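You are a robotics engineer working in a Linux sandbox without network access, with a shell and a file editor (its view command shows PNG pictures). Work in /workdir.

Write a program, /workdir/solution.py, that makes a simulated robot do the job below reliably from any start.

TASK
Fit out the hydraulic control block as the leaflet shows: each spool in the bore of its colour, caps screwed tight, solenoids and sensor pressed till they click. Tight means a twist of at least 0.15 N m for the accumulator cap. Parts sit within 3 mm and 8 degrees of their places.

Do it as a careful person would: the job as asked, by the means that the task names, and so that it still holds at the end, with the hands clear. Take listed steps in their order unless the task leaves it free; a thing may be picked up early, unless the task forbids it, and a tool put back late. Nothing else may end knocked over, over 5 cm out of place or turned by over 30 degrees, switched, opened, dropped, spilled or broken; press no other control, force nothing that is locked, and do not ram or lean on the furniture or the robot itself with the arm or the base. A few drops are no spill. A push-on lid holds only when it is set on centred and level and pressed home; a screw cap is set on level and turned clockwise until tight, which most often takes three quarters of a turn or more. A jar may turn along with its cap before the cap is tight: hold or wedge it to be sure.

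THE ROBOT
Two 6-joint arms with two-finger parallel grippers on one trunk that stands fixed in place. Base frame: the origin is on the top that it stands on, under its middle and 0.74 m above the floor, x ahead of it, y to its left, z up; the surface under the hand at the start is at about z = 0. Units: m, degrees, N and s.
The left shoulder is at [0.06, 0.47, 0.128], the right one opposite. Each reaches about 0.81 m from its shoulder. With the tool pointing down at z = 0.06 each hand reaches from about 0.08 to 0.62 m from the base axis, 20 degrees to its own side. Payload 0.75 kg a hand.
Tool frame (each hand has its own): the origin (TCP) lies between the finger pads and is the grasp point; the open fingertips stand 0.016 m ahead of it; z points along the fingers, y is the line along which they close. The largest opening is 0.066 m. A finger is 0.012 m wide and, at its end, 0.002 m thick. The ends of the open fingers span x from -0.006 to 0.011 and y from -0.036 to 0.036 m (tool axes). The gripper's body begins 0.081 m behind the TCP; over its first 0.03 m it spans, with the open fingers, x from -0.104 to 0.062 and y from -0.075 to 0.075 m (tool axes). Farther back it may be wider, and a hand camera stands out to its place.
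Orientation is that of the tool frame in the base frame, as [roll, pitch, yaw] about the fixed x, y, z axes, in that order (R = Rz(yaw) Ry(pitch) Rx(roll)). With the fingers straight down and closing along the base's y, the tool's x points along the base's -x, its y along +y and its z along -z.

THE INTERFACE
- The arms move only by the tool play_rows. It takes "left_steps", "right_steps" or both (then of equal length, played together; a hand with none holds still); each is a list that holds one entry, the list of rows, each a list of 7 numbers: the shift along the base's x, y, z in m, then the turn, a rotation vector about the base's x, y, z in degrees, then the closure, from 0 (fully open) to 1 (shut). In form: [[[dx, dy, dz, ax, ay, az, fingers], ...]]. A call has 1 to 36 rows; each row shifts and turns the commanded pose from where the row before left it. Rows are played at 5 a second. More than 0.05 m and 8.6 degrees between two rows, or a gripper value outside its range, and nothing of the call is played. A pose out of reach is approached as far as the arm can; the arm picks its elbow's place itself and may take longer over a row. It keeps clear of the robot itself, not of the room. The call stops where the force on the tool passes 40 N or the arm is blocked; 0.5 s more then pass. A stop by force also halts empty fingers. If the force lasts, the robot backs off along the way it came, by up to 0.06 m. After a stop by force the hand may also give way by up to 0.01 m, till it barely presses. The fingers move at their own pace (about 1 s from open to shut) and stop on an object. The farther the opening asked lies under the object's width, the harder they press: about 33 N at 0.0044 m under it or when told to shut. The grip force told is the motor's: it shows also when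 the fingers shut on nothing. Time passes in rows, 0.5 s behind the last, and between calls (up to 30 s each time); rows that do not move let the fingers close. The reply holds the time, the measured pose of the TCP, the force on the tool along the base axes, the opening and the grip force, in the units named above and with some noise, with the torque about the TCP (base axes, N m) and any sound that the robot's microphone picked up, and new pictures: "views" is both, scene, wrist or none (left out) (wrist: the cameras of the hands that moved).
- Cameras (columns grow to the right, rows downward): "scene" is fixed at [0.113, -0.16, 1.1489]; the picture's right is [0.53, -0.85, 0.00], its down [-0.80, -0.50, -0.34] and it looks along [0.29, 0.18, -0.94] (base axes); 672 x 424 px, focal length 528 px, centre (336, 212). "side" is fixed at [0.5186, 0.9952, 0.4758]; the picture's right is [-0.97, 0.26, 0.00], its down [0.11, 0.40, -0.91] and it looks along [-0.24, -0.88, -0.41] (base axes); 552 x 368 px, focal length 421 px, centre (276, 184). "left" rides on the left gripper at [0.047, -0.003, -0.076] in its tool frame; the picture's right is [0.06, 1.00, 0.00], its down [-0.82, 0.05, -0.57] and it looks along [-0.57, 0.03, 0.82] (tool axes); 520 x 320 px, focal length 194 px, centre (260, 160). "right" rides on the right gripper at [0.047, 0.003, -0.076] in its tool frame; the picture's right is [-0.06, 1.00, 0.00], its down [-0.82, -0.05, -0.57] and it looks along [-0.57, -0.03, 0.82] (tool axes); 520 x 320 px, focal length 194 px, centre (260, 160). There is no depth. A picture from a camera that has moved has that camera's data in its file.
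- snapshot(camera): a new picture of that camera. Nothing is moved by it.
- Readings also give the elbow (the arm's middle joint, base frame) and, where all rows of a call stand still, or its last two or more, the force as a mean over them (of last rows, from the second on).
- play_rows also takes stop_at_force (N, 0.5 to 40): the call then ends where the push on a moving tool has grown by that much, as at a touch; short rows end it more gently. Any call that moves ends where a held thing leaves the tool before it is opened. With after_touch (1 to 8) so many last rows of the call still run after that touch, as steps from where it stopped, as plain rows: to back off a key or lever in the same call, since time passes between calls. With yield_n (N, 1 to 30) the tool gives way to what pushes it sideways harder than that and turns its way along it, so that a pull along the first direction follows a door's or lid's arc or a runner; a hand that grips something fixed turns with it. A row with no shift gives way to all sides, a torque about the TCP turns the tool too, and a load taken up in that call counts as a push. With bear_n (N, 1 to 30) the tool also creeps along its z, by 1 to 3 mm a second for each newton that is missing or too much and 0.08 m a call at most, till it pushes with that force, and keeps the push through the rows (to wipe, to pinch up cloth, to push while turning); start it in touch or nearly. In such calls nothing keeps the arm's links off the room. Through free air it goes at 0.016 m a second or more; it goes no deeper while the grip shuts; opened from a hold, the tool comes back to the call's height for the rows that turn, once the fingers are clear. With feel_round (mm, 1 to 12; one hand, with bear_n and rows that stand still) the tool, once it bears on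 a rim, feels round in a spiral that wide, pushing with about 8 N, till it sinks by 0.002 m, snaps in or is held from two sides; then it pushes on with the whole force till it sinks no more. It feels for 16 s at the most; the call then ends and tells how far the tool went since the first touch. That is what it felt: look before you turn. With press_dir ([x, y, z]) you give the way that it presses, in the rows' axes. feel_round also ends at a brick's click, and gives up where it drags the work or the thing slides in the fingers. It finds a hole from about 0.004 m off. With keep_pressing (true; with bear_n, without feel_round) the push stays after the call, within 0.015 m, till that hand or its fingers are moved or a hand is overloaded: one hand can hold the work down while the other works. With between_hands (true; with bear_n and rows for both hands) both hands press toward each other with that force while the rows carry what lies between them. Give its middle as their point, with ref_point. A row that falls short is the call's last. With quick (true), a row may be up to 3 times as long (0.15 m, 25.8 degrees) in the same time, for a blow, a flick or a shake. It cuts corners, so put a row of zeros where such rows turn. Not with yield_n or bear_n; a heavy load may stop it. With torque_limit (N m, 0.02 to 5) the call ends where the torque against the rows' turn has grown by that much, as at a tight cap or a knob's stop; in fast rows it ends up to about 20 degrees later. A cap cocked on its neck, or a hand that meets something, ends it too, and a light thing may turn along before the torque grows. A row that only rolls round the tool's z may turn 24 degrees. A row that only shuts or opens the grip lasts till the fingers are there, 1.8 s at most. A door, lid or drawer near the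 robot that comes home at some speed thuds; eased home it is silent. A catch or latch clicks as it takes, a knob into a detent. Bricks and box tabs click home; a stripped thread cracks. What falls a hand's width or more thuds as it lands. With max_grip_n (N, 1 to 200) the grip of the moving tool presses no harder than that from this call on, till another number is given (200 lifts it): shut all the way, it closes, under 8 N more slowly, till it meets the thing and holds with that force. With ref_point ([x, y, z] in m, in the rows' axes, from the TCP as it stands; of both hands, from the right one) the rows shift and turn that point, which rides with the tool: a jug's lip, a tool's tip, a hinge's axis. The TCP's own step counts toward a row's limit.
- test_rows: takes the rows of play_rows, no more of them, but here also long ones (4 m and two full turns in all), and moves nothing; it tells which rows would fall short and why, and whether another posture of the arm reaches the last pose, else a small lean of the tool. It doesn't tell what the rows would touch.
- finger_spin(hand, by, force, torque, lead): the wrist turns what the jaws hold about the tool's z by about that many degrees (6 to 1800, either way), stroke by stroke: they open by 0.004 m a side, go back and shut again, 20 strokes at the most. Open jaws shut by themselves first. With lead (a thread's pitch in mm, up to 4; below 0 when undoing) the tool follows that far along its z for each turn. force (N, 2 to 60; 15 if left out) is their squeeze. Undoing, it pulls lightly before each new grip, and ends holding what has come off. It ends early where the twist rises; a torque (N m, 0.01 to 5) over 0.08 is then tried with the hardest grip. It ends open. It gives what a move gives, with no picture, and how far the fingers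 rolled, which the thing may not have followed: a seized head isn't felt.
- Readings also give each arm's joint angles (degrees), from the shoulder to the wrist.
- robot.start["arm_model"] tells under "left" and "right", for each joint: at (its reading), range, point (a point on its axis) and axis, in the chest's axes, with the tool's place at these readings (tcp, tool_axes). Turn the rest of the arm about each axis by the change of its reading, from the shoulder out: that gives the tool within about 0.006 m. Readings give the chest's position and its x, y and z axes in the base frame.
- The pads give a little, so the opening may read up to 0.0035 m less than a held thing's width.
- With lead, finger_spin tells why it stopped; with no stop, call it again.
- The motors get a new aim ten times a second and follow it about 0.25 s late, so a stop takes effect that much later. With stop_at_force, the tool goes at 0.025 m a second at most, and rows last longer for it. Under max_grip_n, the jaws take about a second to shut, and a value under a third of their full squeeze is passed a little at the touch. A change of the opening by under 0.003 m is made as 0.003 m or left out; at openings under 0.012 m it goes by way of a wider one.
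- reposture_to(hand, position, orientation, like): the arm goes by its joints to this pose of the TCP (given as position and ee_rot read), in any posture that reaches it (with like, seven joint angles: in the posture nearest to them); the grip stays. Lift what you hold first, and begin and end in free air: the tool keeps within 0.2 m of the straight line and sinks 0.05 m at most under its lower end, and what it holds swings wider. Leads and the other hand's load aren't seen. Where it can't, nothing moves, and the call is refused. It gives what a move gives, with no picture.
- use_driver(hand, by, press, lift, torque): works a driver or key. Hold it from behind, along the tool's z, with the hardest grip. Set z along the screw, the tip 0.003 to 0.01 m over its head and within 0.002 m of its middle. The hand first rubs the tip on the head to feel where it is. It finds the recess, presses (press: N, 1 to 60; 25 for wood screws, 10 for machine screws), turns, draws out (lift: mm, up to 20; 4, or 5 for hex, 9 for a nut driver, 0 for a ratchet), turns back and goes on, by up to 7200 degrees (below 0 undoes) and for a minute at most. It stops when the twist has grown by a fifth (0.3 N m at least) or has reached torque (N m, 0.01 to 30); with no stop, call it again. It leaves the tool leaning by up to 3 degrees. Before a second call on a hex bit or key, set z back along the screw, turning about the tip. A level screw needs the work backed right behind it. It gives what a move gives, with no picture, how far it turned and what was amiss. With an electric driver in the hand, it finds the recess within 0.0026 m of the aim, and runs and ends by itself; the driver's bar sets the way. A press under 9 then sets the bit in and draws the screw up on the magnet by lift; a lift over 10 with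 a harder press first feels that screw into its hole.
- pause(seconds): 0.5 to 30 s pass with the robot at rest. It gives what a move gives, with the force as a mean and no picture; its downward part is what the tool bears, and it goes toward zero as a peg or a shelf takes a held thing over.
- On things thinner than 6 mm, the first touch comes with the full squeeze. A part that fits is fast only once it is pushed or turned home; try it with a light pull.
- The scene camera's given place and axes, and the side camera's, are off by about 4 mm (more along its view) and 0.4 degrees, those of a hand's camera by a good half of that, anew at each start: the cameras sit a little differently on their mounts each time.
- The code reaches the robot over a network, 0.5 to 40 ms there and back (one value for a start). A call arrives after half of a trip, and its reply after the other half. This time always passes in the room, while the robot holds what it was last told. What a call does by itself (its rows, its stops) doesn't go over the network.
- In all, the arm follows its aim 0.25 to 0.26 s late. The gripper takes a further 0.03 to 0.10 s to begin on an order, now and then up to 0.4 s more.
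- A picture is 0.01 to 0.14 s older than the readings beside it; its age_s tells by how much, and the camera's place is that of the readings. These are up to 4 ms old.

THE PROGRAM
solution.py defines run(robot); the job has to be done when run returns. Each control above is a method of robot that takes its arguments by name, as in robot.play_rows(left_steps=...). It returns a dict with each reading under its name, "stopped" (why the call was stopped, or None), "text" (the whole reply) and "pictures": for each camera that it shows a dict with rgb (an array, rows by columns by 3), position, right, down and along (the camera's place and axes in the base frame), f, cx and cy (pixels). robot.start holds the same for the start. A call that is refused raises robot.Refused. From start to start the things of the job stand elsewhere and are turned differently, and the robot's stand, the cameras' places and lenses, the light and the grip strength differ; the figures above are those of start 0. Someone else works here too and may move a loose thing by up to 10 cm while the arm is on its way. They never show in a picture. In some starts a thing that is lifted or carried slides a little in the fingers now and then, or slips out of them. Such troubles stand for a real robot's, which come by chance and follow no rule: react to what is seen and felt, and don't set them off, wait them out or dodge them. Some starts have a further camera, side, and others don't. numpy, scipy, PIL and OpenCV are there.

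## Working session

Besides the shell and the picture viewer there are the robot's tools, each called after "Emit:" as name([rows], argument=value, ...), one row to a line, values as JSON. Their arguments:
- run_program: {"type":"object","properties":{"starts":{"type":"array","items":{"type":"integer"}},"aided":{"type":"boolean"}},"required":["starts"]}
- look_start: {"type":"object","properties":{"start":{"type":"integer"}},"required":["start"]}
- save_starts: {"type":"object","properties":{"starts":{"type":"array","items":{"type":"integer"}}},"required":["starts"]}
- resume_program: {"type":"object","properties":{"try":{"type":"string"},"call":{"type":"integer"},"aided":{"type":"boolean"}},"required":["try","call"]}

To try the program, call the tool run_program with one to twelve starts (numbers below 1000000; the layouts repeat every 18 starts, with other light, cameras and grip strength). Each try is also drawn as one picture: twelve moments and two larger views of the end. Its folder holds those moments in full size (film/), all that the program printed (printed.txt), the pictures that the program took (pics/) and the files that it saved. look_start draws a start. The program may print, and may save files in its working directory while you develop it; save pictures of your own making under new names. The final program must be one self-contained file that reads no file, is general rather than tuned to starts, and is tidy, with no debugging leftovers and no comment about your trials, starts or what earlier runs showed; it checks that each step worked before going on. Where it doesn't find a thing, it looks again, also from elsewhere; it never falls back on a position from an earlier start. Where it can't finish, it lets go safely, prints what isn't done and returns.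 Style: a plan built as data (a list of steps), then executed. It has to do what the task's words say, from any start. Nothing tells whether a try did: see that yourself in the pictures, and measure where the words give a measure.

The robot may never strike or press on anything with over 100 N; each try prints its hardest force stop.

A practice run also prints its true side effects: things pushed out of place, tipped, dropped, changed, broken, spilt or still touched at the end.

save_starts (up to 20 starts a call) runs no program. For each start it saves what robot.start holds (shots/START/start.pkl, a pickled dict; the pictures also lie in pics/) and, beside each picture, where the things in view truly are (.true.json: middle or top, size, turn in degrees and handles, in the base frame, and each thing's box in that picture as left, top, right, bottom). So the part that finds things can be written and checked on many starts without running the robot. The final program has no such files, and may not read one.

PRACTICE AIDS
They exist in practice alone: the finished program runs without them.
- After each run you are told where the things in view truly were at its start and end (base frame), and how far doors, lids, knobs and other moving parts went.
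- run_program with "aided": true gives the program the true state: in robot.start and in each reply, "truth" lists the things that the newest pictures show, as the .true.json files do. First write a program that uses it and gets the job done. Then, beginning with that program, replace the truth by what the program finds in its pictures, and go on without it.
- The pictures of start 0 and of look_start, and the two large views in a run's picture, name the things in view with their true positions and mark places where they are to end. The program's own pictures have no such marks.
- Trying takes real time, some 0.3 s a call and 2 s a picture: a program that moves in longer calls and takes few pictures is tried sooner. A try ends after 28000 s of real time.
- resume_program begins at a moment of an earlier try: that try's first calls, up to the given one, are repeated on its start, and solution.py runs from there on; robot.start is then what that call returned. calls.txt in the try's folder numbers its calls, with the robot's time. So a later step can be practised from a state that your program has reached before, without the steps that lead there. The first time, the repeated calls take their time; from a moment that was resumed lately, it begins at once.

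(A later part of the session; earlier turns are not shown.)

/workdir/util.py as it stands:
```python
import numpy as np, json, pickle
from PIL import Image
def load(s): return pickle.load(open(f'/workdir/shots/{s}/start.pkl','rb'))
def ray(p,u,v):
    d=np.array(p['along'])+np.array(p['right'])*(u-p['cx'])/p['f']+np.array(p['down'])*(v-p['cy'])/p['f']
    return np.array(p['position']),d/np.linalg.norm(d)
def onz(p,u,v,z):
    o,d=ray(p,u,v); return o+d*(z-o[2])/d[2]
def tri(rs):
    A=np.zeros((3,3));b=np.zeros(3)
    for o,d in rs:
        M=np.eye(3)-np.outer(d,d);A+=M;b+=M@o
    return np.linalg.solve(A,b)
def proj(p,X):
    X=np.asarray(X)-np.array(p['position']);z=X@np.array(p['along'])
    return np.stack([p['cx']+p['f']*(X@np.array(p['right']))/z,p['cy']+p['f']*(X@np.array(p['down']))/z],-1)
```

View /workdir/v/a.png

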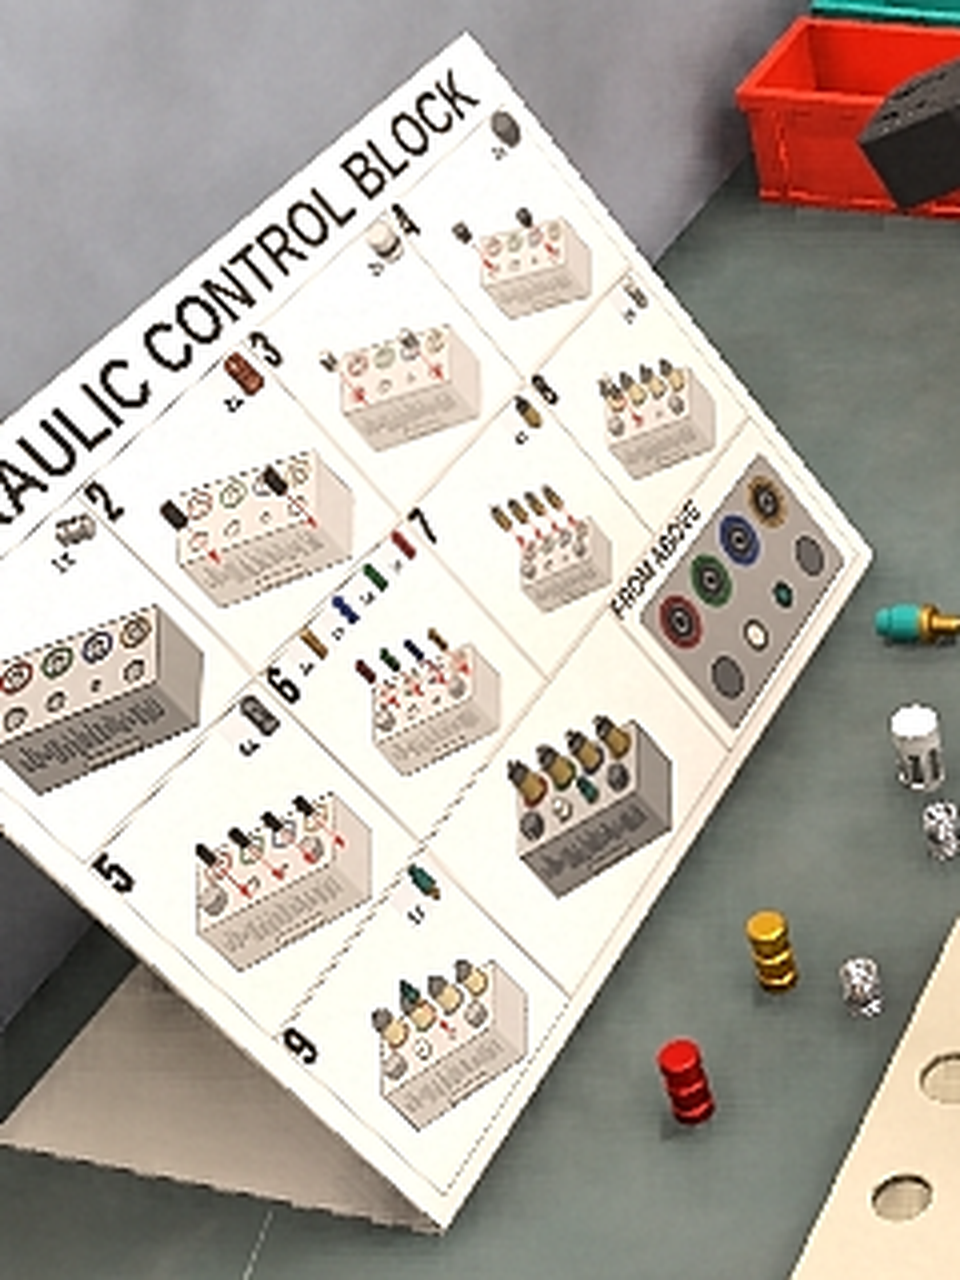

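```bash
cd /workdir; cat > base0.py <<'E'
import numpy as np, pickle, time
from scipy.spatial.transform import Rotation as Rot
DOWN=np.diag([-1.,1,-1])
def pose(r,h): return np.array(r[h+'_position']),Rot.from_euler('xyz',r[h+'_ee_rot'],degrees=True).as_matrix()
def rv(v): return Rot.from_rotvec(np.radians(v)).as_matrix()
class A:
    def __init__(s,robot):
        s.robot=robot; s.r=robot.start; s.log=[('start',robot.start)]
        s.cmd={h:pose(s.r,h) for h in('left','right')}; s.g={'left':0,'right':0}
    def go(s,h,p,R,g=None,views=None,tag='',step=0.04,hold=0,**kw):
        p0,R0=s.cmd[h]; p=np.array(p,float)
        if g is None: g=s.g[h]
        s.g[h]=g
        w=np.degrees(Rot.from_matrix(R@R0.T).as_rotvec()); d=p-p0
        n=max(1,int(np.ceil(max(np.linalg.norm(d)/step,np.linalg.norm(w)/8))))
        rows=[list(map(float,[*d/n,*w/n,g]))]*n+[[0,0,0,0,0,0,g]]*hold
        if views: kw['views']=views
        s.r=s.robot.play_rows(**{h+'_steps':[rows]},**kw)
        s.cmd[h]=(p,R)
        pm,Rm=pose(s.r,h)
        print(tag,h,'t',s.r['time_s'],'cmd',p.round(4),'err mm',((pm-p)*1e3).round(1),'deg',np.degrees(Rot.from_matrix(Rm@R.T).as_rotvec()).round(1),'F',s.r[h+'_ft_force'],s.r['stopped'])
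        s.log.append((tag,dict(s.r,cmd=(p,R),hand=h)))
        return s.r
    def save(s): pickle.dump(s.log,open('log.pkl','wb'))
E
cat base0.py > solution.py; cat >> solution.py <<'E'
def run(robot):
    a=A(robot)
    print(robot.start.keys()); print(len(robot.start.get('truth',[])))
    a.go('right',[0.33,-0.3,0.25],DOWN)
    R=rv([0,-25,0])@DOWN
    for x,z in((0.52,0.24),(0.48,0.17)):
        for y in (0.17,0.07):
            r=a.go('left',[x,y,z],R,views='wrist',tag='leaf')
    print(r['text']); print(r.get('truth'))
    a.go('left',[0.33,0.3,0.25],DOWN)
    for x,z in((0.52,0.24),(0.48,0.17)):
        for y in (-0.02,-0.11):
            r=a.go('right',[x,y,z],R,views='wrist',tag='leaf')
    for z in (0.2,0.15,0.11):
        r=a.go('right',[0.38,0.06,z],DOWN,views='wrist',tag='block')
    print(r.get('truth'))
    r=a.go('right',[0.38,0.06,z],DOWN,views='wrist',tag='block',g=1,hold=6)
    r=a.go('right',[0.38,0.06,0.2],DOWN,views='both',tag='block',g=0)
    print(r['text'])
    a.save()
E
```

```text
(no output)
```

Emit:
run_program(starts=[0], aided=true)

```text
start 0: the program ran to its end; ended at 23 s after 15 calls; force stops 0; side effects: none; picture: runs/002_start0/film.png
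truly, at the start (base frame, m): valve spring middle [0.432, 0.517, 0.01], turned 69.0 degrees; red spool middle [0.507, 0.418, 0.017], turned -40.0 degrees; valve spring middle [0.618, 0.271, 0.01], turned -29.0 degrees; green spool middle [0.274, 0.301, 0.017], turned 58.0 degrees; valve spring middle [0.192, 0.188, 0.01], turned -171.0 degrees; blue spool middle [0.356, 0.541, 0.017], turned 148.0 degrees; valve spring middle [0.271, 0.145, 0.01], turned 42.0 degrees; gold spool middle [0.252, 0.025, 0.017], turned -82.0 degrees; accumulator spring middle [0.303, 0.184, 0.011], turned 165.0 degrees; accumulator piston middle [0.14, 0.287, 0.008], turned 96.0 degrees; accumulator spring middle [0.549, 0.456, 0.011], turned 24.0 degrees; accumulator piston middle [0.253, 0.512, 0.008], turned -50.0 degrees; oil strainer middle [0.469, -0.399, 0.018], turned 177.0 degrees; shift solenoid middle [0.186, 0.069, 0.014], turned 36.0 degrees; shift solenoid middle [0.148, -0.062, 0.014], turned 132.0 degrees; shift solenoid middle [0.48, -0.139, 0.014], turned -106.0 degrees
truly, at the end (base frame, m): valve spring middle [0.432, 0.517, 0.01], turned 69.0 degrees; red spool middle [0.507, 0.418, 0.017], turned -40.0 degrees; valve spring middle [0.618, 0.271, 0.01], turned -29.0 degrees; green spool middle [0.274, 0.301, 0.017], turned 58.0 degrees; valve spring middle [0.192, 0.188, 0.01], turned -171.0 degrees; blue spool middle [0.356, 0.541, 0.017], turned 148.0 degrees; valve spring middle [0.271, 0.145, 0.01], turned 42.0 degrees; gold spool middle [0.252, 0.025, 0.017], turned -82.0 degrees; accumulator spring middle [0.303, 0.184, 0.011], turned 165.0 degrees; accumulator piston middle [0.14, 0.287, 0.008], turned 96.0 degrees; accumulator spring middle [0.549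, 0.456, 0.011], turned 24.0 degrees; accumulator piston middle [0.253, 0.512, 0.008], turned -50.0 degrees; oil strainer middle [0.469, -0.399, 0.018], turned 177.0 degrees; shift solenoid middle [0.186, 0.069, 0.014], turned 36.0 degrees; shift solenoid middle [0.148, -0.062, 0.014], turned 132.0 degrees; shift solenoid middle [0.48, -0.139, 0.014], turned -106.0 degrees
'yaw': 148.0, 'tilt': 0, 'foot_top_z': [0.0, 0.034]}, {'name': 'valve spring', 'centre': [0.271, 0.145, 0.01], 'size': [0.014, 0.014, 0.02], 'yaw': 42.0, 'tilt': 0, 'foot_top_z': [0.0, 0.02]}, {'name': 'gold spool', 'centre': [0.252, 0.025, 0.017], 'size': [0.015, 0.015, 0.034], 'yaw': -82.0, 'tilt': 0, 'foot_top_z': [0.0, 0.034]}, {'name': 'accumulator spring', 'centre': [0.303, 0.184, 0.011], 'size': [0.02, 0.02, 0.022], 'yaw': 165.0, 'tilt': 0, 'foot_top_z': [0.0, 0.022]}, {'name': 'accumulator piston', 'centre': [0.14, 0.287, 0.008], 'size': [0.023, 0.023, 0.016], 'yaw': 96.0, 'tilt': 0, 'foot_top_z': [0.0, 0.016]}, {'name': 'accumulator spring', 'centre': [0.549, 0.456, 0.011], 'size': [0.02, 0.02, 0.022], 'yaw': 24.0, 'tilt': 0, 'foot_top_z': [0.0, 0.022]}, {'name': 'accumulator piston', 'centre': [0.253, 0.512, 0.008], 'size': [0.023, 0.023, 0.016], 'yaw': -50.0, 'tilt': 0, 'foot_top_z': [0.0, 0.016]}, {'name': 'oil strainer', 'centre': [0.469, -0.399, 0.018], 'size': [0.019, 0.019, 0.036], 'yaw': 177.0, 'tilt': 0, 'foot_top_z': [0.0, 0.036]}, {'name': 'shift solenoid', 'centre': [0.186, 0.069, 0.014], 'size': [0.028, 0.028, 0.053], 'yaw': 36.0, 'tilt': 90, 'foot_top_z': [0.0, 0.028]}, {'name': 'shift solenoid', 'centre': [0.148, -0.062, 0.014], 'size': [0.028, 0.028, 0.053], 'yaw': 132.0, 'tilt': 90, 'foot_top_z': [0.0, 0.028]}, {'name': 'shift solenoid', 'centre': [0.48, -0.139, 0.014], 'size':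 [0.028, 0.028, 0.053], 'yaw': -106.0, 'tilt': 90, 'foot_top_z': [0.0, 0.028]}]
block right t 21.9 cmd [0.38 0.06 0.11] err mm [-32.4 -81.2 -14.6] deg [-1.3  3.7 -0.4] F [5.6, 8.2, 0.1] None
block right t 23.0 cmd [0.38 0.06 0.2 ] err mm [-30.2 -79.1   3.4] deg [ 0.6  1.9 -0.2] F [-4.3, -7.2, -1.8] None
time_s: 23.0
left_position: [0.3318, 0.3237, 0.2485]
left_ee_rot: [179.8, -0.6, -179.8]
left_ft_force: [4.2, -2.6, -0.4]
left_ft_torque: [-0.04, -0.11, -0.01]
left_finger_gap: 0.0659
left_grasp_force: 0.1
left_joint angles: [28.2, -9.2, 0.0, 96.4, 0.2, 93.4, 28.3]
left_elbow: [0.0701, 0.465, 0.4339]
right_position: [0.3498, -0.0191, 0.2034]
right_ee_rot: [179.4, -1.9, 179.8]
right_ft_force: [-4.3, -7.2, -1.8]
right_ft_torque: [0.02, -0.07, 0.05]
right_finger_gap: 0.0655
right_grasp_force: 0.0
right_joint angles: [56.5, 47.4, 0.0, 19.9, 2.2, 113.2, 57.5]
right_elbow: [0.2041, -0.252, 0.287]
right joints allow a turn about the tool's z of: [110.0, -230.0]
chest position: [-0.0001, -0.0003, 0.1281]
chest axes: [[1.0, 0.0, 0.0], [0.0, 1.0, 0.0], [0.0, 0.0, 1.0]]
```

```bash
cd /workdir; ls runs/002_start0 runs/002_start0/pics; grep -v "^\[{" runs/002_start0/printed.txt | cut -c1-260 | head -60; cat runs/002_start0/calls.txt | cut -c1-200 | head -5
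```

```text
runs/002_start0:
calls.txt
film
film.png
log.pkl
pics
printed.txt
solution.py

runs/002_start0/pics:
000_left.json
000_left.png
000_right.json
000_right.png
000_scene.json
000_scene.png
000_side.json
000_side.png
002_left.json
002_left.png
003_left.json
003_left.png
004_left.json
004_left.png
006_left.json
006_left.png
008_right.json
008_right.png
010_right.json
010_right.png
011_right.json
011_right.png
012_right.json
012_right.png
013_right.json
013_right.png
015_right.json
015_right.png
016_right.json
016_right.png
017_right.json
017_right.png
018_right.json
018_right.png
018_scene.json
018_scene.png
dict_keys(['stopped', 'text', 'time_s', 'left_position', 'left_ee_rot', 'left_ft_force', 'left_ft_torque', 'left_finger_gap', 'left_grasp_force', 'left_joint angles', 'left_elbow', 'right_position', 'right_ee_rot', 'right_ft_force', 'right_ft_torque', 'right_f
16
 right t 1.4 cmd [ 0.33 -0.3   0.25] err mm [ 2.9  2.2 -1.7] deg [-0.3  1.1  0.2] F [6.2, 3.6, 2.4] None
leaf left t 3.3 cmd [0.52 0.17 0.24] err mm [-2.3 -0.7 -1.2] deg [-0.2  0.6 -0.6] F [-4.2, 3.4, -1.7] None
leaf left t 4.6 cmd [0.52 0.07 0.24] err mm [-1.7 22.4 -1.6] deg [-0.3  0.  -0.3] F [-3.8, 3.6, -0.9] None
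leaf left t 6.2 cmd [0.48 0.17 0.17] err mm [ -1.9  20.9 -14.9] deg [ 0.7  1.4 -0.7] F [7.2, -6.5, -0.5] None
leaf left t 7.3 cmd [0.48 0.07 0.17] err mm [-1.8 28.2 -1.7] deg [-0.2  0.1 -0.6] F [-6.2, 6.4, -2.9] None
time_s: 7.3
left_position: [0.4782, 0.0982, 0.1683]
left_ee_rot: [-179.8, 24.9, 179.5]
left_ft_force: [-6.2, 6.4, -2.9]
left_ft_torque: [-0.12, -0.03, -0.05]
left_finger_gap: 0.0659
left_grasp_force: 0.0
left_joint angles: [48.0, 29.4, 0.0, 62.7, -18.9, 71.4, 50.8]
left_elbow: [0.193, 0.3221, 0.36]
right_position: [0.3325, -0.2996, 0.2478]
right_ee_rot: [-179.8, -1.1, -179.9]
right_ft_force: [4.8, 3.1, 2.3]
right_ft_torque: [-0.09, 0.13, -0.01]
right_finger_gap: 0.0659
right_grasp_force: 0.0
right_joint angles: [31.7, -6.5, 0.0, 93.7, 0.4, 93.9, 31.6]
right_elbow: [0.0821, -0.4569, 0.4329]
left joints allow a turn about the tool's z of: [220.0, -120.0]
chest position: [-0.0001, -0.0003, 0.1281]
chest axes: [[1.0, 0.0, 0.0], [0.0, 1.0, 0.0], [0.0, 0.0, 1.0]]
 left t 9.5 cmd [0.33 0.3  0.25] err mm [ 3.9 21.9 -1.9] deg [0.2 0.3 0.1] F [5.9, -3.1, 2.3] None
leaf right t 12.0 cmd [ 0.52 -0.02  0.24] err mm [-41.1 -59.7   2.9] deg [ 0.7  5.4 -0. ] F [-2.0, -4.1, -1.4] None
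leaf right t 13.3 cmd [ 0.52 -0.11  0.24] err mm [-37.8 -54.1 -10.3] deg [-0.6  6.4  0.1] F [7.9, 8.0, 3.5] None
leaf right t 14.7 cmd [ 0.48 -0.02  0.17] err mm [-42.6 -63.9   5.9] deg [0.3 5.5 0.3] F [-4.8, -5.9, -1.5] None
leaf right t 15.8 cmd [ 0.48 -0.11  0.17] err mm [-41.5 -58.5  -8.2] deg [-0.8  6.4  0.1] F [6.5, 6.7, 1.4] None
block right t 17.4 cmd [0.38 0.06 0.2 ] err mm [-29.6 -80.6   1.3] deg [-0.1  2.5  0. ] F [-3.8, -6.6, -1.9] None
block right t 18.4 cmd [0.38 0.06 0.15] err mm [-29.7 -78.6 -17.8] deg [-1.5  3.8 -0.4] F [10.1, 13.7, 1.4] None
block right t 19.1 cmd [0.38 0.06 0.11] err mm [-31.6 -81.  -14.3] deg [-1.5  3.8 -0.4] F [8.2, 11.9, 2.0] None
block right t 21.9 cmd [0.38 0.06 0.11] err mm [-32.4 -81.2 -14.6] deg [-1.3  3.7 -0.4] F [5.6, 8.2, 0.1] None
block right t 23.0 cmd [0.38 0.06 0.2 ] err mm [-30.2 -79.1   3.4] deg [ 0.6  1.9 -0.2] F [-4.3, -7.2, -1.8] None
time_s: 23.0
left_position: [0.3318, 0.3237, 0.2485]
left_ee_rot: [179.8, -0.6, -179.8]
left_ft_force: [4.2, -2.6, -0.4]
left_ft_torque: [-0.04, -0.11, -0.01]
left_finger_gap: 0.0659
left_grasp_force: 0.1
left_joint angles: [28.2, -9.2, 0.0, 96.4, 0.2, 93.4, 28.3]
left_elbow: [0.0701, 0.465, 0.4339]
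right_position: [0.3498, -0.0191, 0.2034]
right_ee_rot: [179.4, -1.9, 179.8]
right_ft_force: [-4.3, -7.2, -1.8]
right_ft_torque: [0.02, -0.07, 0.05]
right_finger_gap: 0.0655
right_grasp_force: 0.0
right_joint angles: [56.5, 47.4, 0.0, 19.9, 2.2, 113.2, 57.5]
right_elbow: [0.2041, -0.252, 0.287]
right joints allow a turn about the tool's z of: [110.0, -230.0]
chest position: [-0.0001, -0.0003, 0.1281]
chest axes: [[1.0, 0.0, 0.0], [0.0, 1.0, 0.0], [0.0, 0.0, 1.0]]
1 1.4 s play_rows
2 3.3 s play_rows
3 4.6 s play_rows
4 6.2 s play_rows
5 7.3 s play_rows
```

View /workdir/runs/002_start0/film.png

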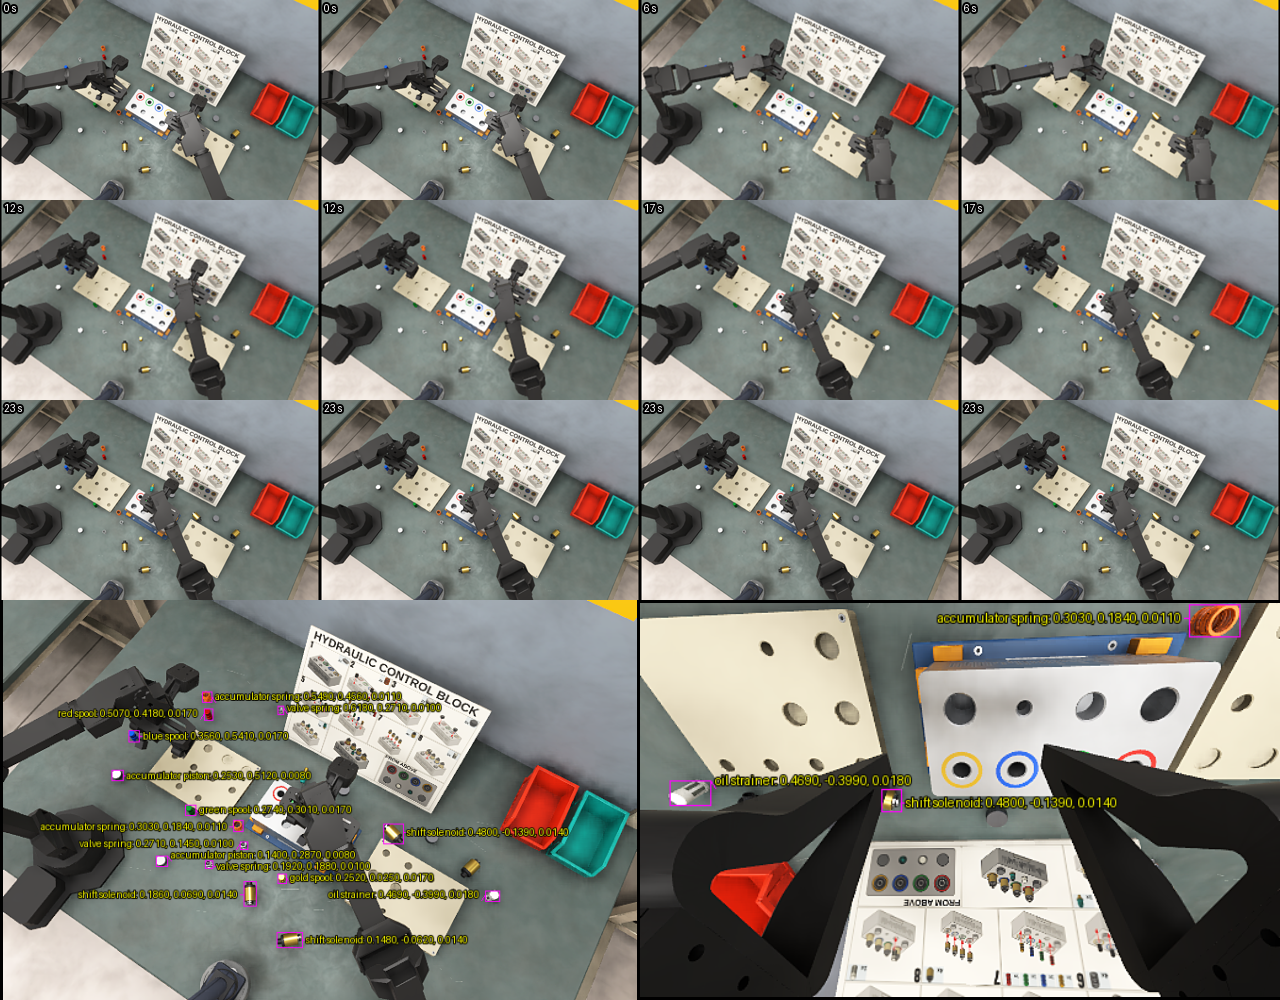

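```bash
cd /workdir; python3 -c "
from PIL import Image
W=Image.new('RGB',(1500,1280))
for i,n in enumerate(['002_left','003_left','006_left','008_right']):
    im=Image.open(f'runs/002_start0/pics/{n}.png').rotate(180).crop((70,0,445,320)).resize((750,640),Image.LANCZOS)
    W.paste(im,(750*(i%2),640*(i//2)))
W.save('v/a.png')
"
```

```text
(no output)
```

View /workdir/v/a.png

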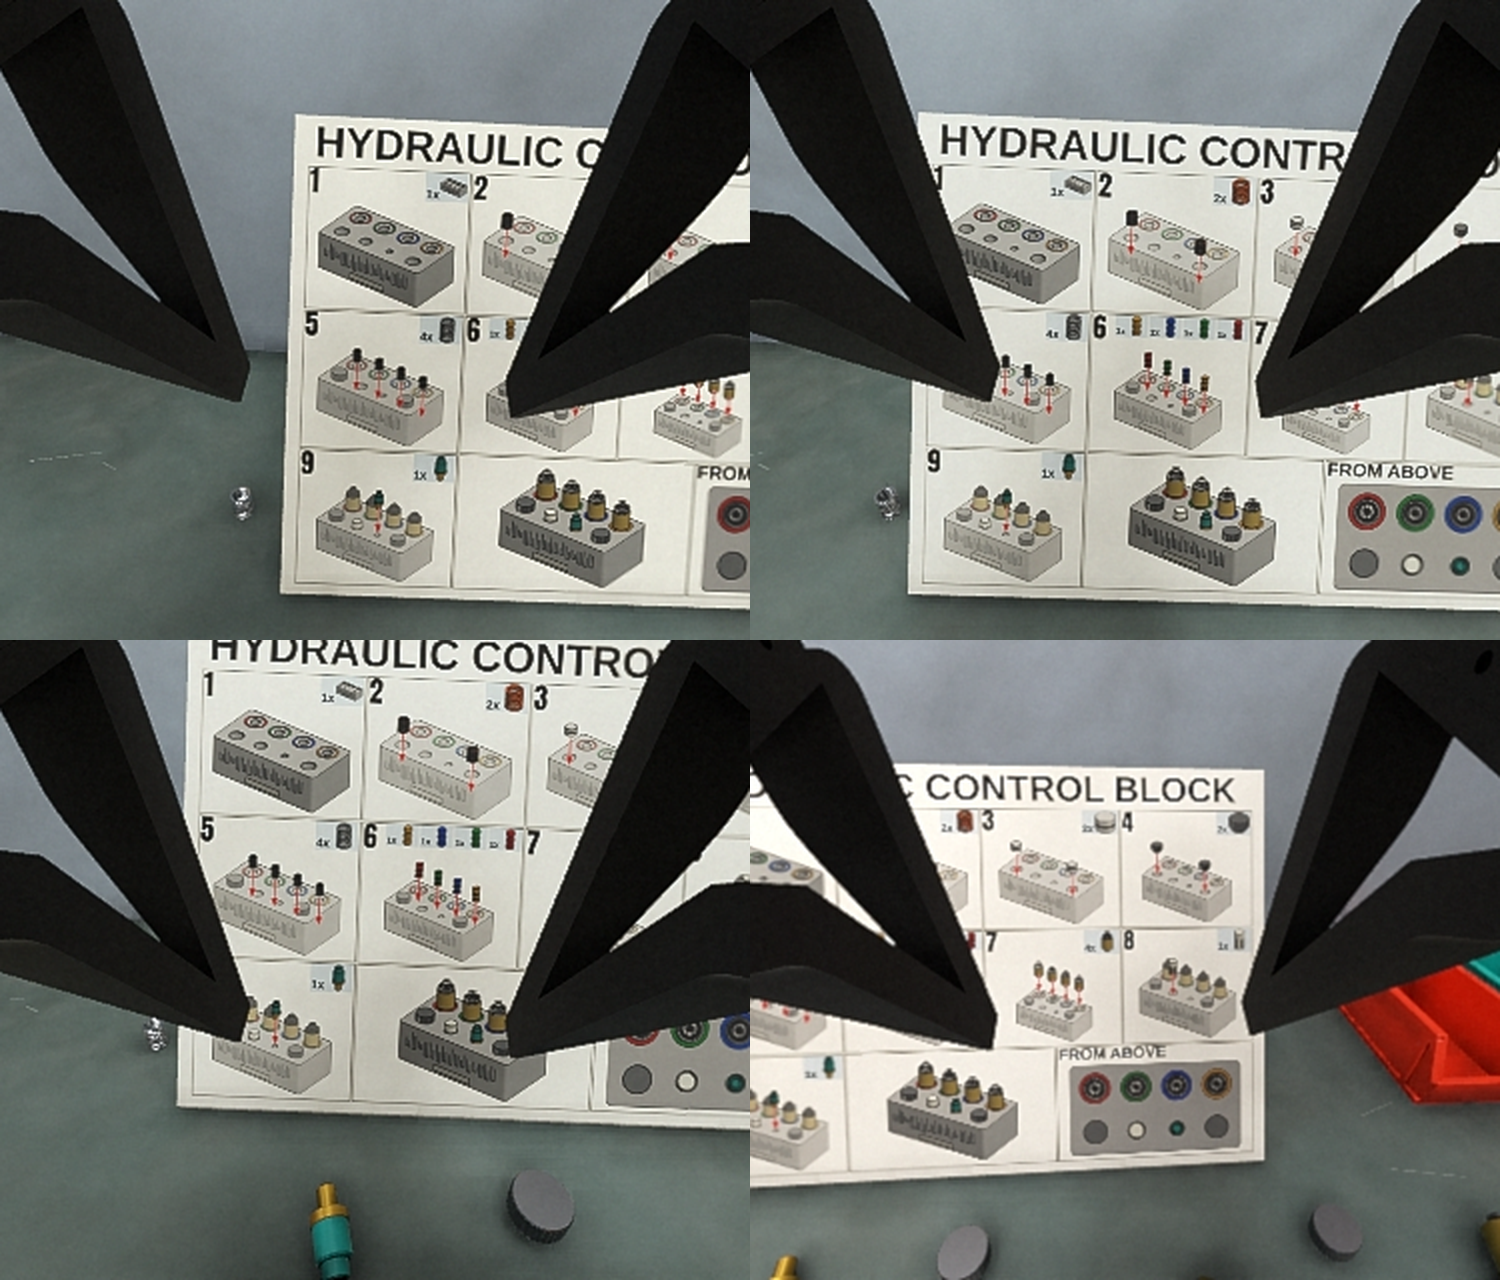

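```bash
cd /workdir; python3 -c "
import pickle
L=pickle.load(open('runs/002_start0/log.pkl','rb'))
seen={}
for tag,r in L:
    t=r.get('truth')
    print(tag,list(r.get('pictures',{})),None if t is None else len(t))
    for x in t or []:
        seen[x['name']]=x
for k,v in seen.items():
    if 'spool' not in k and 'spring' not in k: print(v)
"
cat > kin.py <<'E'
import numpy as np
from scipy.spatial.transform import Rotation as Rot
def axrot(a,t):
    K=np.array([[0,-a[2],a[1]],[a[2],0,-a[0]],[-a[1],a[0],0]])
    return np.eye(3)+np.sin(t)*K+(1-np.cos(t))*K@K
IDX=[0,1,3,4,5,6]
class Kin:
    def __init__(s,m,chest):
        s.at=np.radians(np.array(m['at'])[IDX]); s.pt=np.array(m['point'])[IDX]+chest
        ax=np.array(m['axis'])[IDX]; s.ax=ax/np.linalg.norm(ax,axis=1)[:,None]
        s.tcp=np.array(m['tcp'])+chest; s.R=Rot.from_matrix(np.array(m['tool_axes']).T).as_matrix()
        s.rng=np.radians(np.array(m['range'])[IDX])
    def fk(s,q,full=False):
        R=np.eye(3);t=np.zeros(3);A=[];P=[]
        for i in range(6):
            A.append(R@s.ax[i]);P.append(R@s.pt[i]+t)
            Ri=axrot(s.ax[i],q[i]-s.at[i]); t=t+R@(s.pt[i]-Ri@s.pt[i]); R=R@Ri
        p=R@s.tcp+t
        if full: return p,R@s.R,np.array(A),np.array(P)
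        return p,R@s.R
    def jac(s,q):
        p,R,A,P=s.fk(q,True); return p,R,np.vstack([np.cross(A,p-P).T,A.T])
    def ik(s,p,R,q):
        q=np.array(q,float)
        for _ in range(50):
            p0,R0,J=s.jac(q); e=np.r_[p-p0,Rot.from_matrix(R@R0.T).as_rotvec()]
            if np.abs(e).max()<1e-7: return q
            d=np.linalg.solve(J.T@J+1e-7*np.eye(6),J.T@e); q+=d*min(1,0.3/np.abs(d).max())
        return None
def joints(r,h): return np.radians(np.array(r[h+'_joint angles'])[IDX])
def pose(r,h): return np.array(r[h+'_position']),Rot.from_euler('xyz',r[h+'_ee_rot'],degrees=True).as_matrix()
E
python3 -c "
import pickle
from kin import *
np.set_printoptions(precision=4,suppress=True,linewidth=160)
L=pickle.load(open('runs/002_start0/log.pkl','rb'))
s=L[0][1]
for h in ('left','right'):
  k=Kin(s['arm_model'][h],np.array(s['chest position']))
  print(h);p,R,A,P=k.fk(np.zeros(6),True);print(p,R,A,P,sep='\n')
  for tag,r in L[::3]:
    p,R=k.fk(joints(r,h));pm,Rm=pose(r,h)
    print(((p-pm)*1e3).round(1),np.degrees(Rot.from_matrix(R@Rm.T).as_rotvec()).round(2))
from util import load
for i in range(18):
    d=load(i);print(i,d['chest position'],d['arm_model']['left']['point'][1],d['arm_model']['right']['point'][1],d['left_position'],d['right_position'],d['left_ee_rot'],list(d['pictures']),[p['f'] for p in d['pictures'].values()])
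"
```

```text
start ['scene', 'right', 'left', 'side'] 16
 [] 16
leaf ['left'] 16
leaf ['left'] 16
leaf ['left'] 16
leaf ['left'] 16
 [] 16
leaf ['right'] 16
leaf ['right'] 16
leaf ['right'] 16
leaf ['right'] 16
block ['right'] 16
block ['right'] 16
block ['right'] 16
block ['right'] 16
block ['scene', 'right'] 16
{'name': 'accumulator piston', 'centre': [0.253, 0.512, 0.008], 'size': [0.023, 0.023, 0.016], 'yaw': -50.0, 'tilt': 0, 'foot_top_z': [0.0, 0.016]}
{'name': 'oil strainer', 'centre': [0.469, -0.399, 0.018], 'size': [0.019, 0.019, 0.036], 'yaw': 177.0, 'tilt': 0, 'foot_top_z': [0.0, 0.036]}
{'name': 'shift solenoid', 'centre': [0.48, -0.139, 0.014], 'size': [0.028, 0.028, 0.053], 'yaw': -106.0, 'tilt': 90, 'foot_top_z': [0.0, 0.028]}
left
[0.1194 0.4697 0.928 ]
[[ 1.      0.0009 -0.0007]
 [-0.0009  1.     -0.    ]
 [ 0.0007  0.      1.    ]]
[[ 0.      0.     -1.    ]
 [-0.      1.      0.    ]
 [-0.      1.     -0.    ]
 [-0.0001 -0.0001 -1.    ]
 [ 0.      1.     -0.0001]
 [-0.0001  0.     -1.    ]]
[[0.0599 0.4697 0.0801]
 [0.0599 0.4697 0.1281]
 [0.1194 0.4697 0.4281]
 [0.1195 0.4697 0.6282]
 [0.1194 0.4697 0.7281]
 [0.1195 0.4697 0.833 ]]
[ 0.  -0.   0.1] [ 0.1   0.04 -0.04]
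[ 0.2  0.2 -0.3] [0.01 0.12 0.04]
[-0.2 -0.2 -0.1] [-0.01  0.01 -0.05]
[ 0.  -0.  -0.2] [-0.    0.04 -0.05]
[-0.2  0.  -0.2] [-0.   -0.06 -0.05]
[-0.4 -0.3  0.1] [-0.09 -0.01 -0.06]
right
[ 0.1195 -0.4702  0.928 ]
[[ 1.     -0.0008 -0.0007]
 [ 0.0008  1.      0.0001]
 [ 0.0007 -0.0001  1.    ]]
[[ 0.      0.      1.    ]
 [ 0.      1.      0.    ]
 [ 0.      1.      0.    ]
 [ 0.0001  0.      1.    ]
 [-0.      1.     -0.    ]
 [ 0.0001  0.0001  1.    ]]
[[ 0.0599 -0.4703  0.0801]
 [ 0.0599 -0.4703  0.1281]
 [ 0.1195 -0.4703  0.4282]
 [ 0.1195 -0.4703  0.6281]
 [ 0.1195 -0.4703  0.7282]
 [ 0.1196 -0.4703  0.833 ]]
[-0.  -0.5  0.1] [-0.02  0.05 -0.02]
[-0.2 -0.3  0.1] [-0.03  0.01  0.08]
[-0.1 -0.7 -0. ] [-0.03  0.01 -0.02]
[-0.1 -0.2  0.8] [ 0.09 -0.12 -0.03]
[-0.2 -0.1  0.3] [ 0.03 -0.04 -0.01]
[ 0.2 -0.2  0. ] [0.08 0.03 0.02]
0 [-0.0001, -0.0003, 0.1281] [0.06, 0.47, 0.0] [0.06, -0.47, 0.0] [0.3061, 0.179, 0.2473] [0.3249, -0.1404, 0.2468] [179.5, -0.3, -180.0] ['scene', 'right', 'left', 'side'] [527.6, 194.3, 194.3, 421.2]
1 [0.0, 0.0001, 0.128] [0.06, 0.47, 0.0] [0.06, -0.47, 0.0] [0.3251, 0.1411, 0.2459] [0.3129, -0.1659, 0.2468] [179.3, -0.5, 179.9] ['scene', 'right', 'left', 'side'] [582.5, 194.3, 194.3, 505.5]
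2 [0.0001, -0.0, 0.1279] [0.06, 0.47, 0.0] [0.06, -0.47, 0.0] [0.3254, 0.1397, 0.2461] [0.3026, -0.1844, 0.2466] [179.5, -0.4, -180.0] ['scene', 'right', 'left', 'side'] [484.4, 194.3, 194.3, 505.5]
3 [0.0, 0.0003, 0.1279] [0.06, 0.47, 0.0] [0.06, -0.47, 0.0] [0.3308, 0.2568, 0.2474] [0.2848, -0.0556, 0.2695] [179.5, -0.4, -180.0] ['scene', 'right', 'left', 'side'] [582.5, 194.3, 194.3, 427.4]
4 [-0.0001, -0.0001, 0.128] [0.06, 0.47, 0.0] [0.06, -0.47, 0.0] [0.3222, 0.1476, 0.2472] [0.3442, -0.0843, 0.2453] [179.5, -0.4, 179.9] ['scene', 'right', 'left', 'side'] [582.5, 194.3, 194.3, 432.2]
5 [-0.0001, -0.0, 0.1279] [0.06, 0.47, 0.0] [0.06, -0.47, 0.0] [0.2811, 0.216, 0.293] [0.3489, -0.0633, 0.2452] [179.6, -0.4, -180.0] ['scene', 'right', 'left', 'side'] [582.5, 194.3, 194.3, 505.5]
6 [-0.0002, -0.0001, 0.1281] [0.06, 0.47, 0.0] [0.06, -0.47, 0.0] [0.3384, 0.2468, 0.247] [0.331, -0.1245, 0.2465] [179.5, -0.4, 180.0] ['scene', 'right', 'left', 'side'] [498.1, 194.3, 194.3, 458.8]
7 [0.0001, -0.0001, 0.1279] [0.06, 0.47, 0.0] [0.06, -0.47, 0.0] [0.2541, 0.3327, 0.342] [0.3958, -0.47, 0.2047] [179.7, -0.3, -180.0] ['scene', 'right', 'left', 'side'] [545.8, 194.3, 194.3, 419.2]
8 [-0.0001, 0.0, 0.128] [0.06, 0.47, 0.0] [0.06, -0.47, 0.0] [0.3076, 0.1758, 0.2468] [0.2806, -0.0756, 0.2666] [179.5, -0.5, 179.9] ['scene', 'right', 'left', 'side'] [476.9, 194.3, 194.3, 452.9]
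9 [0.0001, 0.0, 0.1279] [0.06, 0.47, 0.0] [0.06, -0.47, 0.0] [0.3468, 0.0732, 0.2456] [0.3466, -0.2354, 0.2472] [179.4, -0.4, -180.0] ['scene', 'right', 'left', 'side'] [582.5, 194.3, 194.3, 443.9]
10 [-0.0001, 0.0001, 0.1279] [0.06, 0.47, 0.0] [0.06, -0.47, 0.0] [0.3599, 0.3673, 0.2903] [0.3961, -0.4702, 0.2047] [179.8, -0.5, 179.9] ['scene', 'right', 'left', 'side'] [569.9, 194.3, 194.3, 505.5]
11 [0.0, -0.0001, 0.1279] [0.06, 0.47, 0.0] [0.06, -0.47, 0.0] [0.3904, 0.3073, 0.2465] [0.2897, -0.0215, 0.2448] [179.6, -0.7, 179.9] ['scene', 'right', 'left', 'side'] [505.2, 194.3, 194.3, 441.3]
12 [0.0, -0.0, 0.128] [0.06, 0.47, 0.0] [0.06, -0.47, 0.0] [0.3182, 0.1565, 0.2773] [0.335, -0.1145, 0.2458] [179.6, -0.2, -179.9] ['scene', 'right', 'left', 'side'] [582.5, 194.3, 194.3, 505.5]
13 [-0.0, 0.0, 0.1278] [0.06, 0.47, 0.0] [0.06, -0.47, 0.0] [0.3122, 0.168, 0.2477] [0.3434, -0.0868, 0.2446] [179.5, -0.4, 179.9] ['scene', 'right', 'left', 'side'] [510.5, 194.3, 194.3, 505.5]
14 [-0.0, 0.0, 0.128] [0.06, 0.47, 0.0] [0.06, -0.47, 0.0] [0.3224, 0.148, 0.247] [0.3534, -0.224, 0.2469] [179.4, -0.4, -180.0] ['scene', 'right', 'left', 'side'] [534.3, 194.3, 194.3, 495.4]
15 [0.0, -0.0001, 0.128] [0.06, 0.47, 0.0] [0.06, -0.47, 0.0] [0.3483, 0.0663, 0.2449] [0.3529, -0.2254, 0.2472] [179.4, -0.4, 179.9] ['scene', 'right', 'left', 'side'] [582.5, 194.3, 194.3, 505.5]
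16 [-0.0001, -0.0, 0.128] [0.06, 0.47, 0.0] [0.06, -0.47, 0.0] [0.3354, 0.1155, 0.2454] [0.3185, -0.1565, 0.29] [179.3, -0.5, 180.0] ['scene', 'right', 'left', 'side'] [582.5, 194.3, 194.3, 468.9]
17 [-0.0, -0.0, 0.1278] [0.06, 0.47, 0.0] [0.06, -0.47, 0.0] [0.327, 0.1368, 0.2463] [0.3159, -0.16, 0.2468] [179.5, -0.4, 180.0] ['scene', 'right', 'left', 'side'] [490.2, 194.3, 194.3, 424.7]
```

```bash
cd /workdir
cat > kin.py <<'E'
import numpy as np
from scipy.spatial.transform import Rotation as Rot
IDX=[0,1,3,4,5,6]
DOWN=np.diag([-1.,1,-1])
def rv(v): return Rot.from_rotvec(np.radians(v)).as_matrix()
def rx(t): c,s=np.cos(t),np.sin(t); return np.array([[1,0,0],[0,c,-s],[0,s,c]])
def ry(t): c,s=np.cos(t),np.sin(t); return np.array([[c,0,s],[0,1,0],[-s,0,c]])
def rz(t): c,s=np.cos(t),np.sin(t); return np.array([[c,-s,0],[s,c,0],[0,0,1]])
class Kin:
    def __init__(s,h):
        s.sg=-1 if h=='left' else 1
        s.o=np.array([0.06,-0.47*s.sg,0.128])
        s.S=np.array([s.sg,1,1,s.sg,1,s.sg])
    def fk(s,q,full=False):
        q=np.asarray(q)*s.S
        R1=rz(q[0]);R2=R1@ry(q[1]);e=s.o+R2@[0.05955,0,0.3]
        R3=R2@ry(q[2]);w=e+R3[:,2]*0.3;R4=R3@rz(q[3]);R5=R4@ry(q[4]);R=R5@rz(q[5]);p=w+0.2*R[:,2]
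        if full: return p,R,np.array([R1[:,2],R1[:,1],R1[:,1],R3[:,2],R4[:,1],R[:,2]])*s.S[:,None],np.array([s.o,s.o,e,w,w,w])
        return p,R
    def jac(s,q):
        p,R,A,P=s.fk(q,True); return np.vstack([np.cross(A,p-P).T,A.T])
    def ik(s,p,R,near=None):
        w=p-0.2*R[:,2]-s.o; q0=np.arctan2(w[1],w[0]); r=np.hypot(w[0],w[1]); d=np.hypot(r,w[2])
        a=np.hypot(0.05955,0.3);b=0.3;off=np.arctan2(0.05955,0.3)
        c=(d*d-a*a-b*b)/(2*a*b)
        if abs(c)>1: return None
        g=np.arccos(c); q1=np.arctan2(r,w[2])-np.arctan2(b*np.sin(g),a+b*c)-off; q2=g+off
        M=(rz(q0)@ry(q1+q2)).T@R
        q4=np.arccos(np.clip(M[2,2],-1,1));q3=np.arctan2(M[1,2],M[0,2]);q5=np.arctan2(M[2,1],-M[2,0])
        return np.array([q0,q1,q2,q3,q4,q5])*s.S
def joints(r,h): return np.radians(np.array(r[h+'_joint angles'])[IDX])
def pose(r,h): return np.array(r[h+'_position']),Rot.from_euler('xyz',r[h+'_ee_rot'],degrees=True).as_matrix()
E
python3 -c "
import pickle
from kin import *
np.set_printoptions(precision=2,suppress=True,linewidth=160)
L=pickle.load(open('runs/002_start0/log.pkl','rb'))
for h in ('left','right'):
  k=Kin(h)
  for tag,r in L[::3]:
    p,R=k.fk(joints(r,h));pm,Rm=pose(r,h)
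    print(((p-pm)*1e3).round(1),np.degrees(Rot.from_matrix(R@Rm.T).as_rotvec()).round(2),np.degrees(k.ik(pm,Rm)-joints(r,h)))
"
(cat kin.py; cat <<'E'
import pickle
class A:
    def __init__(s,robot):
        s.robot=robot; s.r=robot.start; s.log=[('start',robot.start)]
        s.cmd={h:pose(s.r,h) for h in('left','right')}; s.g={'left':0,'right':0}
        s.k={h:Kin(h) for h in s.cmd}
    def go(s,h,p,R,g=None,views=None,tag='',step=0.04,hold=0,**kw):
        p0,R0=s.cmd[h]; p=np.array(p,float)
        if g is None: g=s.g[h]
        s.g[h]=g
        w=np.degrees(Rot.from_matrix(R@R0.T).as_rotvec()); d=p-p0
        n=max(1,int(np.ceil(max(np.linalg.norm(d)/step,np.linalg.norm(w)/8))))
        rows=[list(map(float,[*d/n,*w/n,g]))]*n+[[0,0,0,0,0,0,g]]*hold
        if views: kw['views']=views
        s.r=s.robot.play_rows(**{h+'_steps':[rows]},**kw)
        s.cmd[h]=(p,R)
        s.log.append((tag,dict(s.r,cmd=(p,R),hand=h)))
        return s.r
    def save(s): pickle.dump(s.log,open('log.pkl','wb'))
E
) > base0.py
cat base0.py > solution.py; cat >> solution.py <<'E'
def run(robot):
    a=A(robot); rng=np.random.default_rng(0)
    a.go('right',[0.33,-0.3,0.25],DOWN)
    h='left';k=a.k[h]
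    a.go(h,[0.33,0.2,0.2],DOWN)
    q0=k.ik(*a.cmd[h])
    for j in range(6):
        q=q0.copy()
        for d in [2]+[-0.3]*8+[0.3]*8+[-2]:
            q[j]+=np.radians(d); a.go(h,*k.fk(q),tag='j%d'%j,hold=1)
    for i in range(3):
        s=robot.pause(seconds=2); a.log.append(('pause',dict(s,cmd=a.cmd[h],hand=h)))
    for h,sg in(('left',1),('right',-1)):
        k=a.k[h];n=0
        while n<30:
            p=np.array([rng.uniform(0.25,0.45),0.05+sg*rng.uniform(-0.03,0.2),rng.uniform(0.12,0.22)])
            az=np.arctan2(p[1]-k.o[1],p[0]-k.o[0]); yaw=az*rng.uniform(0,1.3)
            R=rz(yaw)@ry(-np.radians(rng.uniform(0,40)))@DOWN
            q=k.ik(p,R)
            if q is None or q[2]<np.radians(35): continue
            n+=1
            a.go(h,p,R,views='wrist',tag='cal',hold=2)
        a.go(h,[0.33,0.3*sg,0.25],DOWN)
    a.save()
E
```

```text
[ 0.1  0.3 -0.2] [ 0.1   0.08 -0.09] [ 0.03 -0.05  0.02  0.01 -0.1   0.12]
[ 0.3  0.5 -0.7] [ 0.03  0.16 -0.01] [ 0.09 -0.13  0.17 -0.11 -0.15  0.1 ]
[-0.1  0.1 -0.4] [-0.01  0.05 -0.1 ] [ 0.02  0.01 -0.08 -0.03  0.03  0.12]
[ 0.1  0.3 -0.5] [-0.    0.08 -0.1 ] [ 0.07 -0.03 -0.08 -0.04  0.04  0.17]
[-0.1  0.3 -0.5] [-0.   -0.02 -0.1 ] [ 0.03  0.06 -0.17  0.01  0.12  0.14]
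[-0.4 -0.  -0.2] [-0.09  0.02 -0.11] [ 0.02  0.07 -0.11 -0.09  0.06  0.13]
[ 0.  -0.2 -0.3] [-0.02  0.09  0.03] [ 0.05 -0.02 -0.02 -0.06 -0.03  0.06]
[-0.2  0.  -0.2] [-0.04  0.05  0.12] [-0.02 -0.01 -0.03  0.01 -0.01  0.1 ]
[-0.  -0.4 -0.4] [-0.04  0.05  0.02] [ 0.06  0.01 -0.09  0.01  0.02  0.08]
[0.  0.1 0.4] [ 0.07 -0.08  0.01] [-0.01  0.08 -0.06  0.03  0.08 -0.03]
[-0.2  0.2  0. ] [ 0.04 -0.    0.03] [-0.02  0.02 -0.03 -0.02  0.04  0.01]
[ 0.2  0.  -0.3] [0.08 0.07 0.07] [ 0.06  0.07 -0.19 -0.11  0.15  0.08]
```

Emit:
run_program(starts=[0])

```text
start 0: the program ran to its end; ended at 225 s after 175 calls; force stops 0; side effects: none; picture: runs/003_start0/film.png
truly, at the start (base frame, m): valve spring middle [0.432, 0.517, 0.01], turned 69.0 degrees; red spool middle [0.507, 0.418, 0.017], turned -40.0 degrees; valve spring middle [0.618, 0.271, 0.01], turned -29.0 degrees; green spool middle [0.274, 0.301, 0.017], turned 58.0 degrees; valve spring middle [0.192, 0.188, 0.01], turned -171.0 degrees; blue spool middle [0.356, 0.541, 0.017], turned 148.0 degrees; valve spring middle [0.271, 0.145, 0.01], turned 42.0 degrees; gold spool middle [0.252, 0.025, 0.017], turned -82.0 degrees; accumulator spring middle [0.303, 0.184, 0.011], turned 165.0 degrees; accumulator piston middle [0.14, 0.287, 0.008], turned 96.0 degrees; accumulator spring middle [0.549, 0.456, 0.011], turned 24.0 degrees; accumulator piston middle [0.253, 0.512, 0.008], turned -50.0 degrees; oil strainer middle [0.469, -0.399, 0.018], turned 177.0 degrees; shift solenoid middle [0.186, 0.069, 0.014], turned 36.0 degrees; shift solenoid middle [0.148, -0.062, 0.014], turned 132.0 degrees; shift solenoid middle [0.48, -0.139, 0.014], turned -106.0 degrees
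truly, at the end (base frame, m): valve spring middle [0.432, 0.517, 0.01], turned 69.0 degrees; red spool middle [0.507, 0.418, 0.017], turned -40.0 degrees; valve spring middle [0.618, 0.271, 0.01], turned -29.0 degrees; green spool middle [0.274, 0.301, 0.017], turned 58.0 degrees; valve spring middle [0.192, 0.188, 0.01], turned -171.0 degrees; blue spool middle [0.356, 0.541, 0.017], turned 148.0 degrees; valve spring middle [0.271, 0.145, 0.01], turned 42.0 degrees; gold spool middle [0.252, 0.025, 0.017], turned -82.0 degrees; accumulator spring middle [0.303, 0.184, 0.011], turned 165.0 degrees; accumulator piston middle [0.14, 0.287, 0.008], turned 96.0 degrees; accumulator spring middle [0.549, 0.456, 0.011], turned 24.0 degrees; accumulator piston middle [0.253, 0.512, 0.008], turned -50.0 degrees; oil strainer middle [0.469, -0.399, 0.018], turned 177.0 degrees; shift solenoid middle [0.186, 0.069, 0.014], turned 36.0 degrees; shift solenoid middle [0.148, -0.062, 0.014], turned 132.0 degrees; shift solenoid middle [0.48, -0.139, 0.014], turned -106.0 degrees
```

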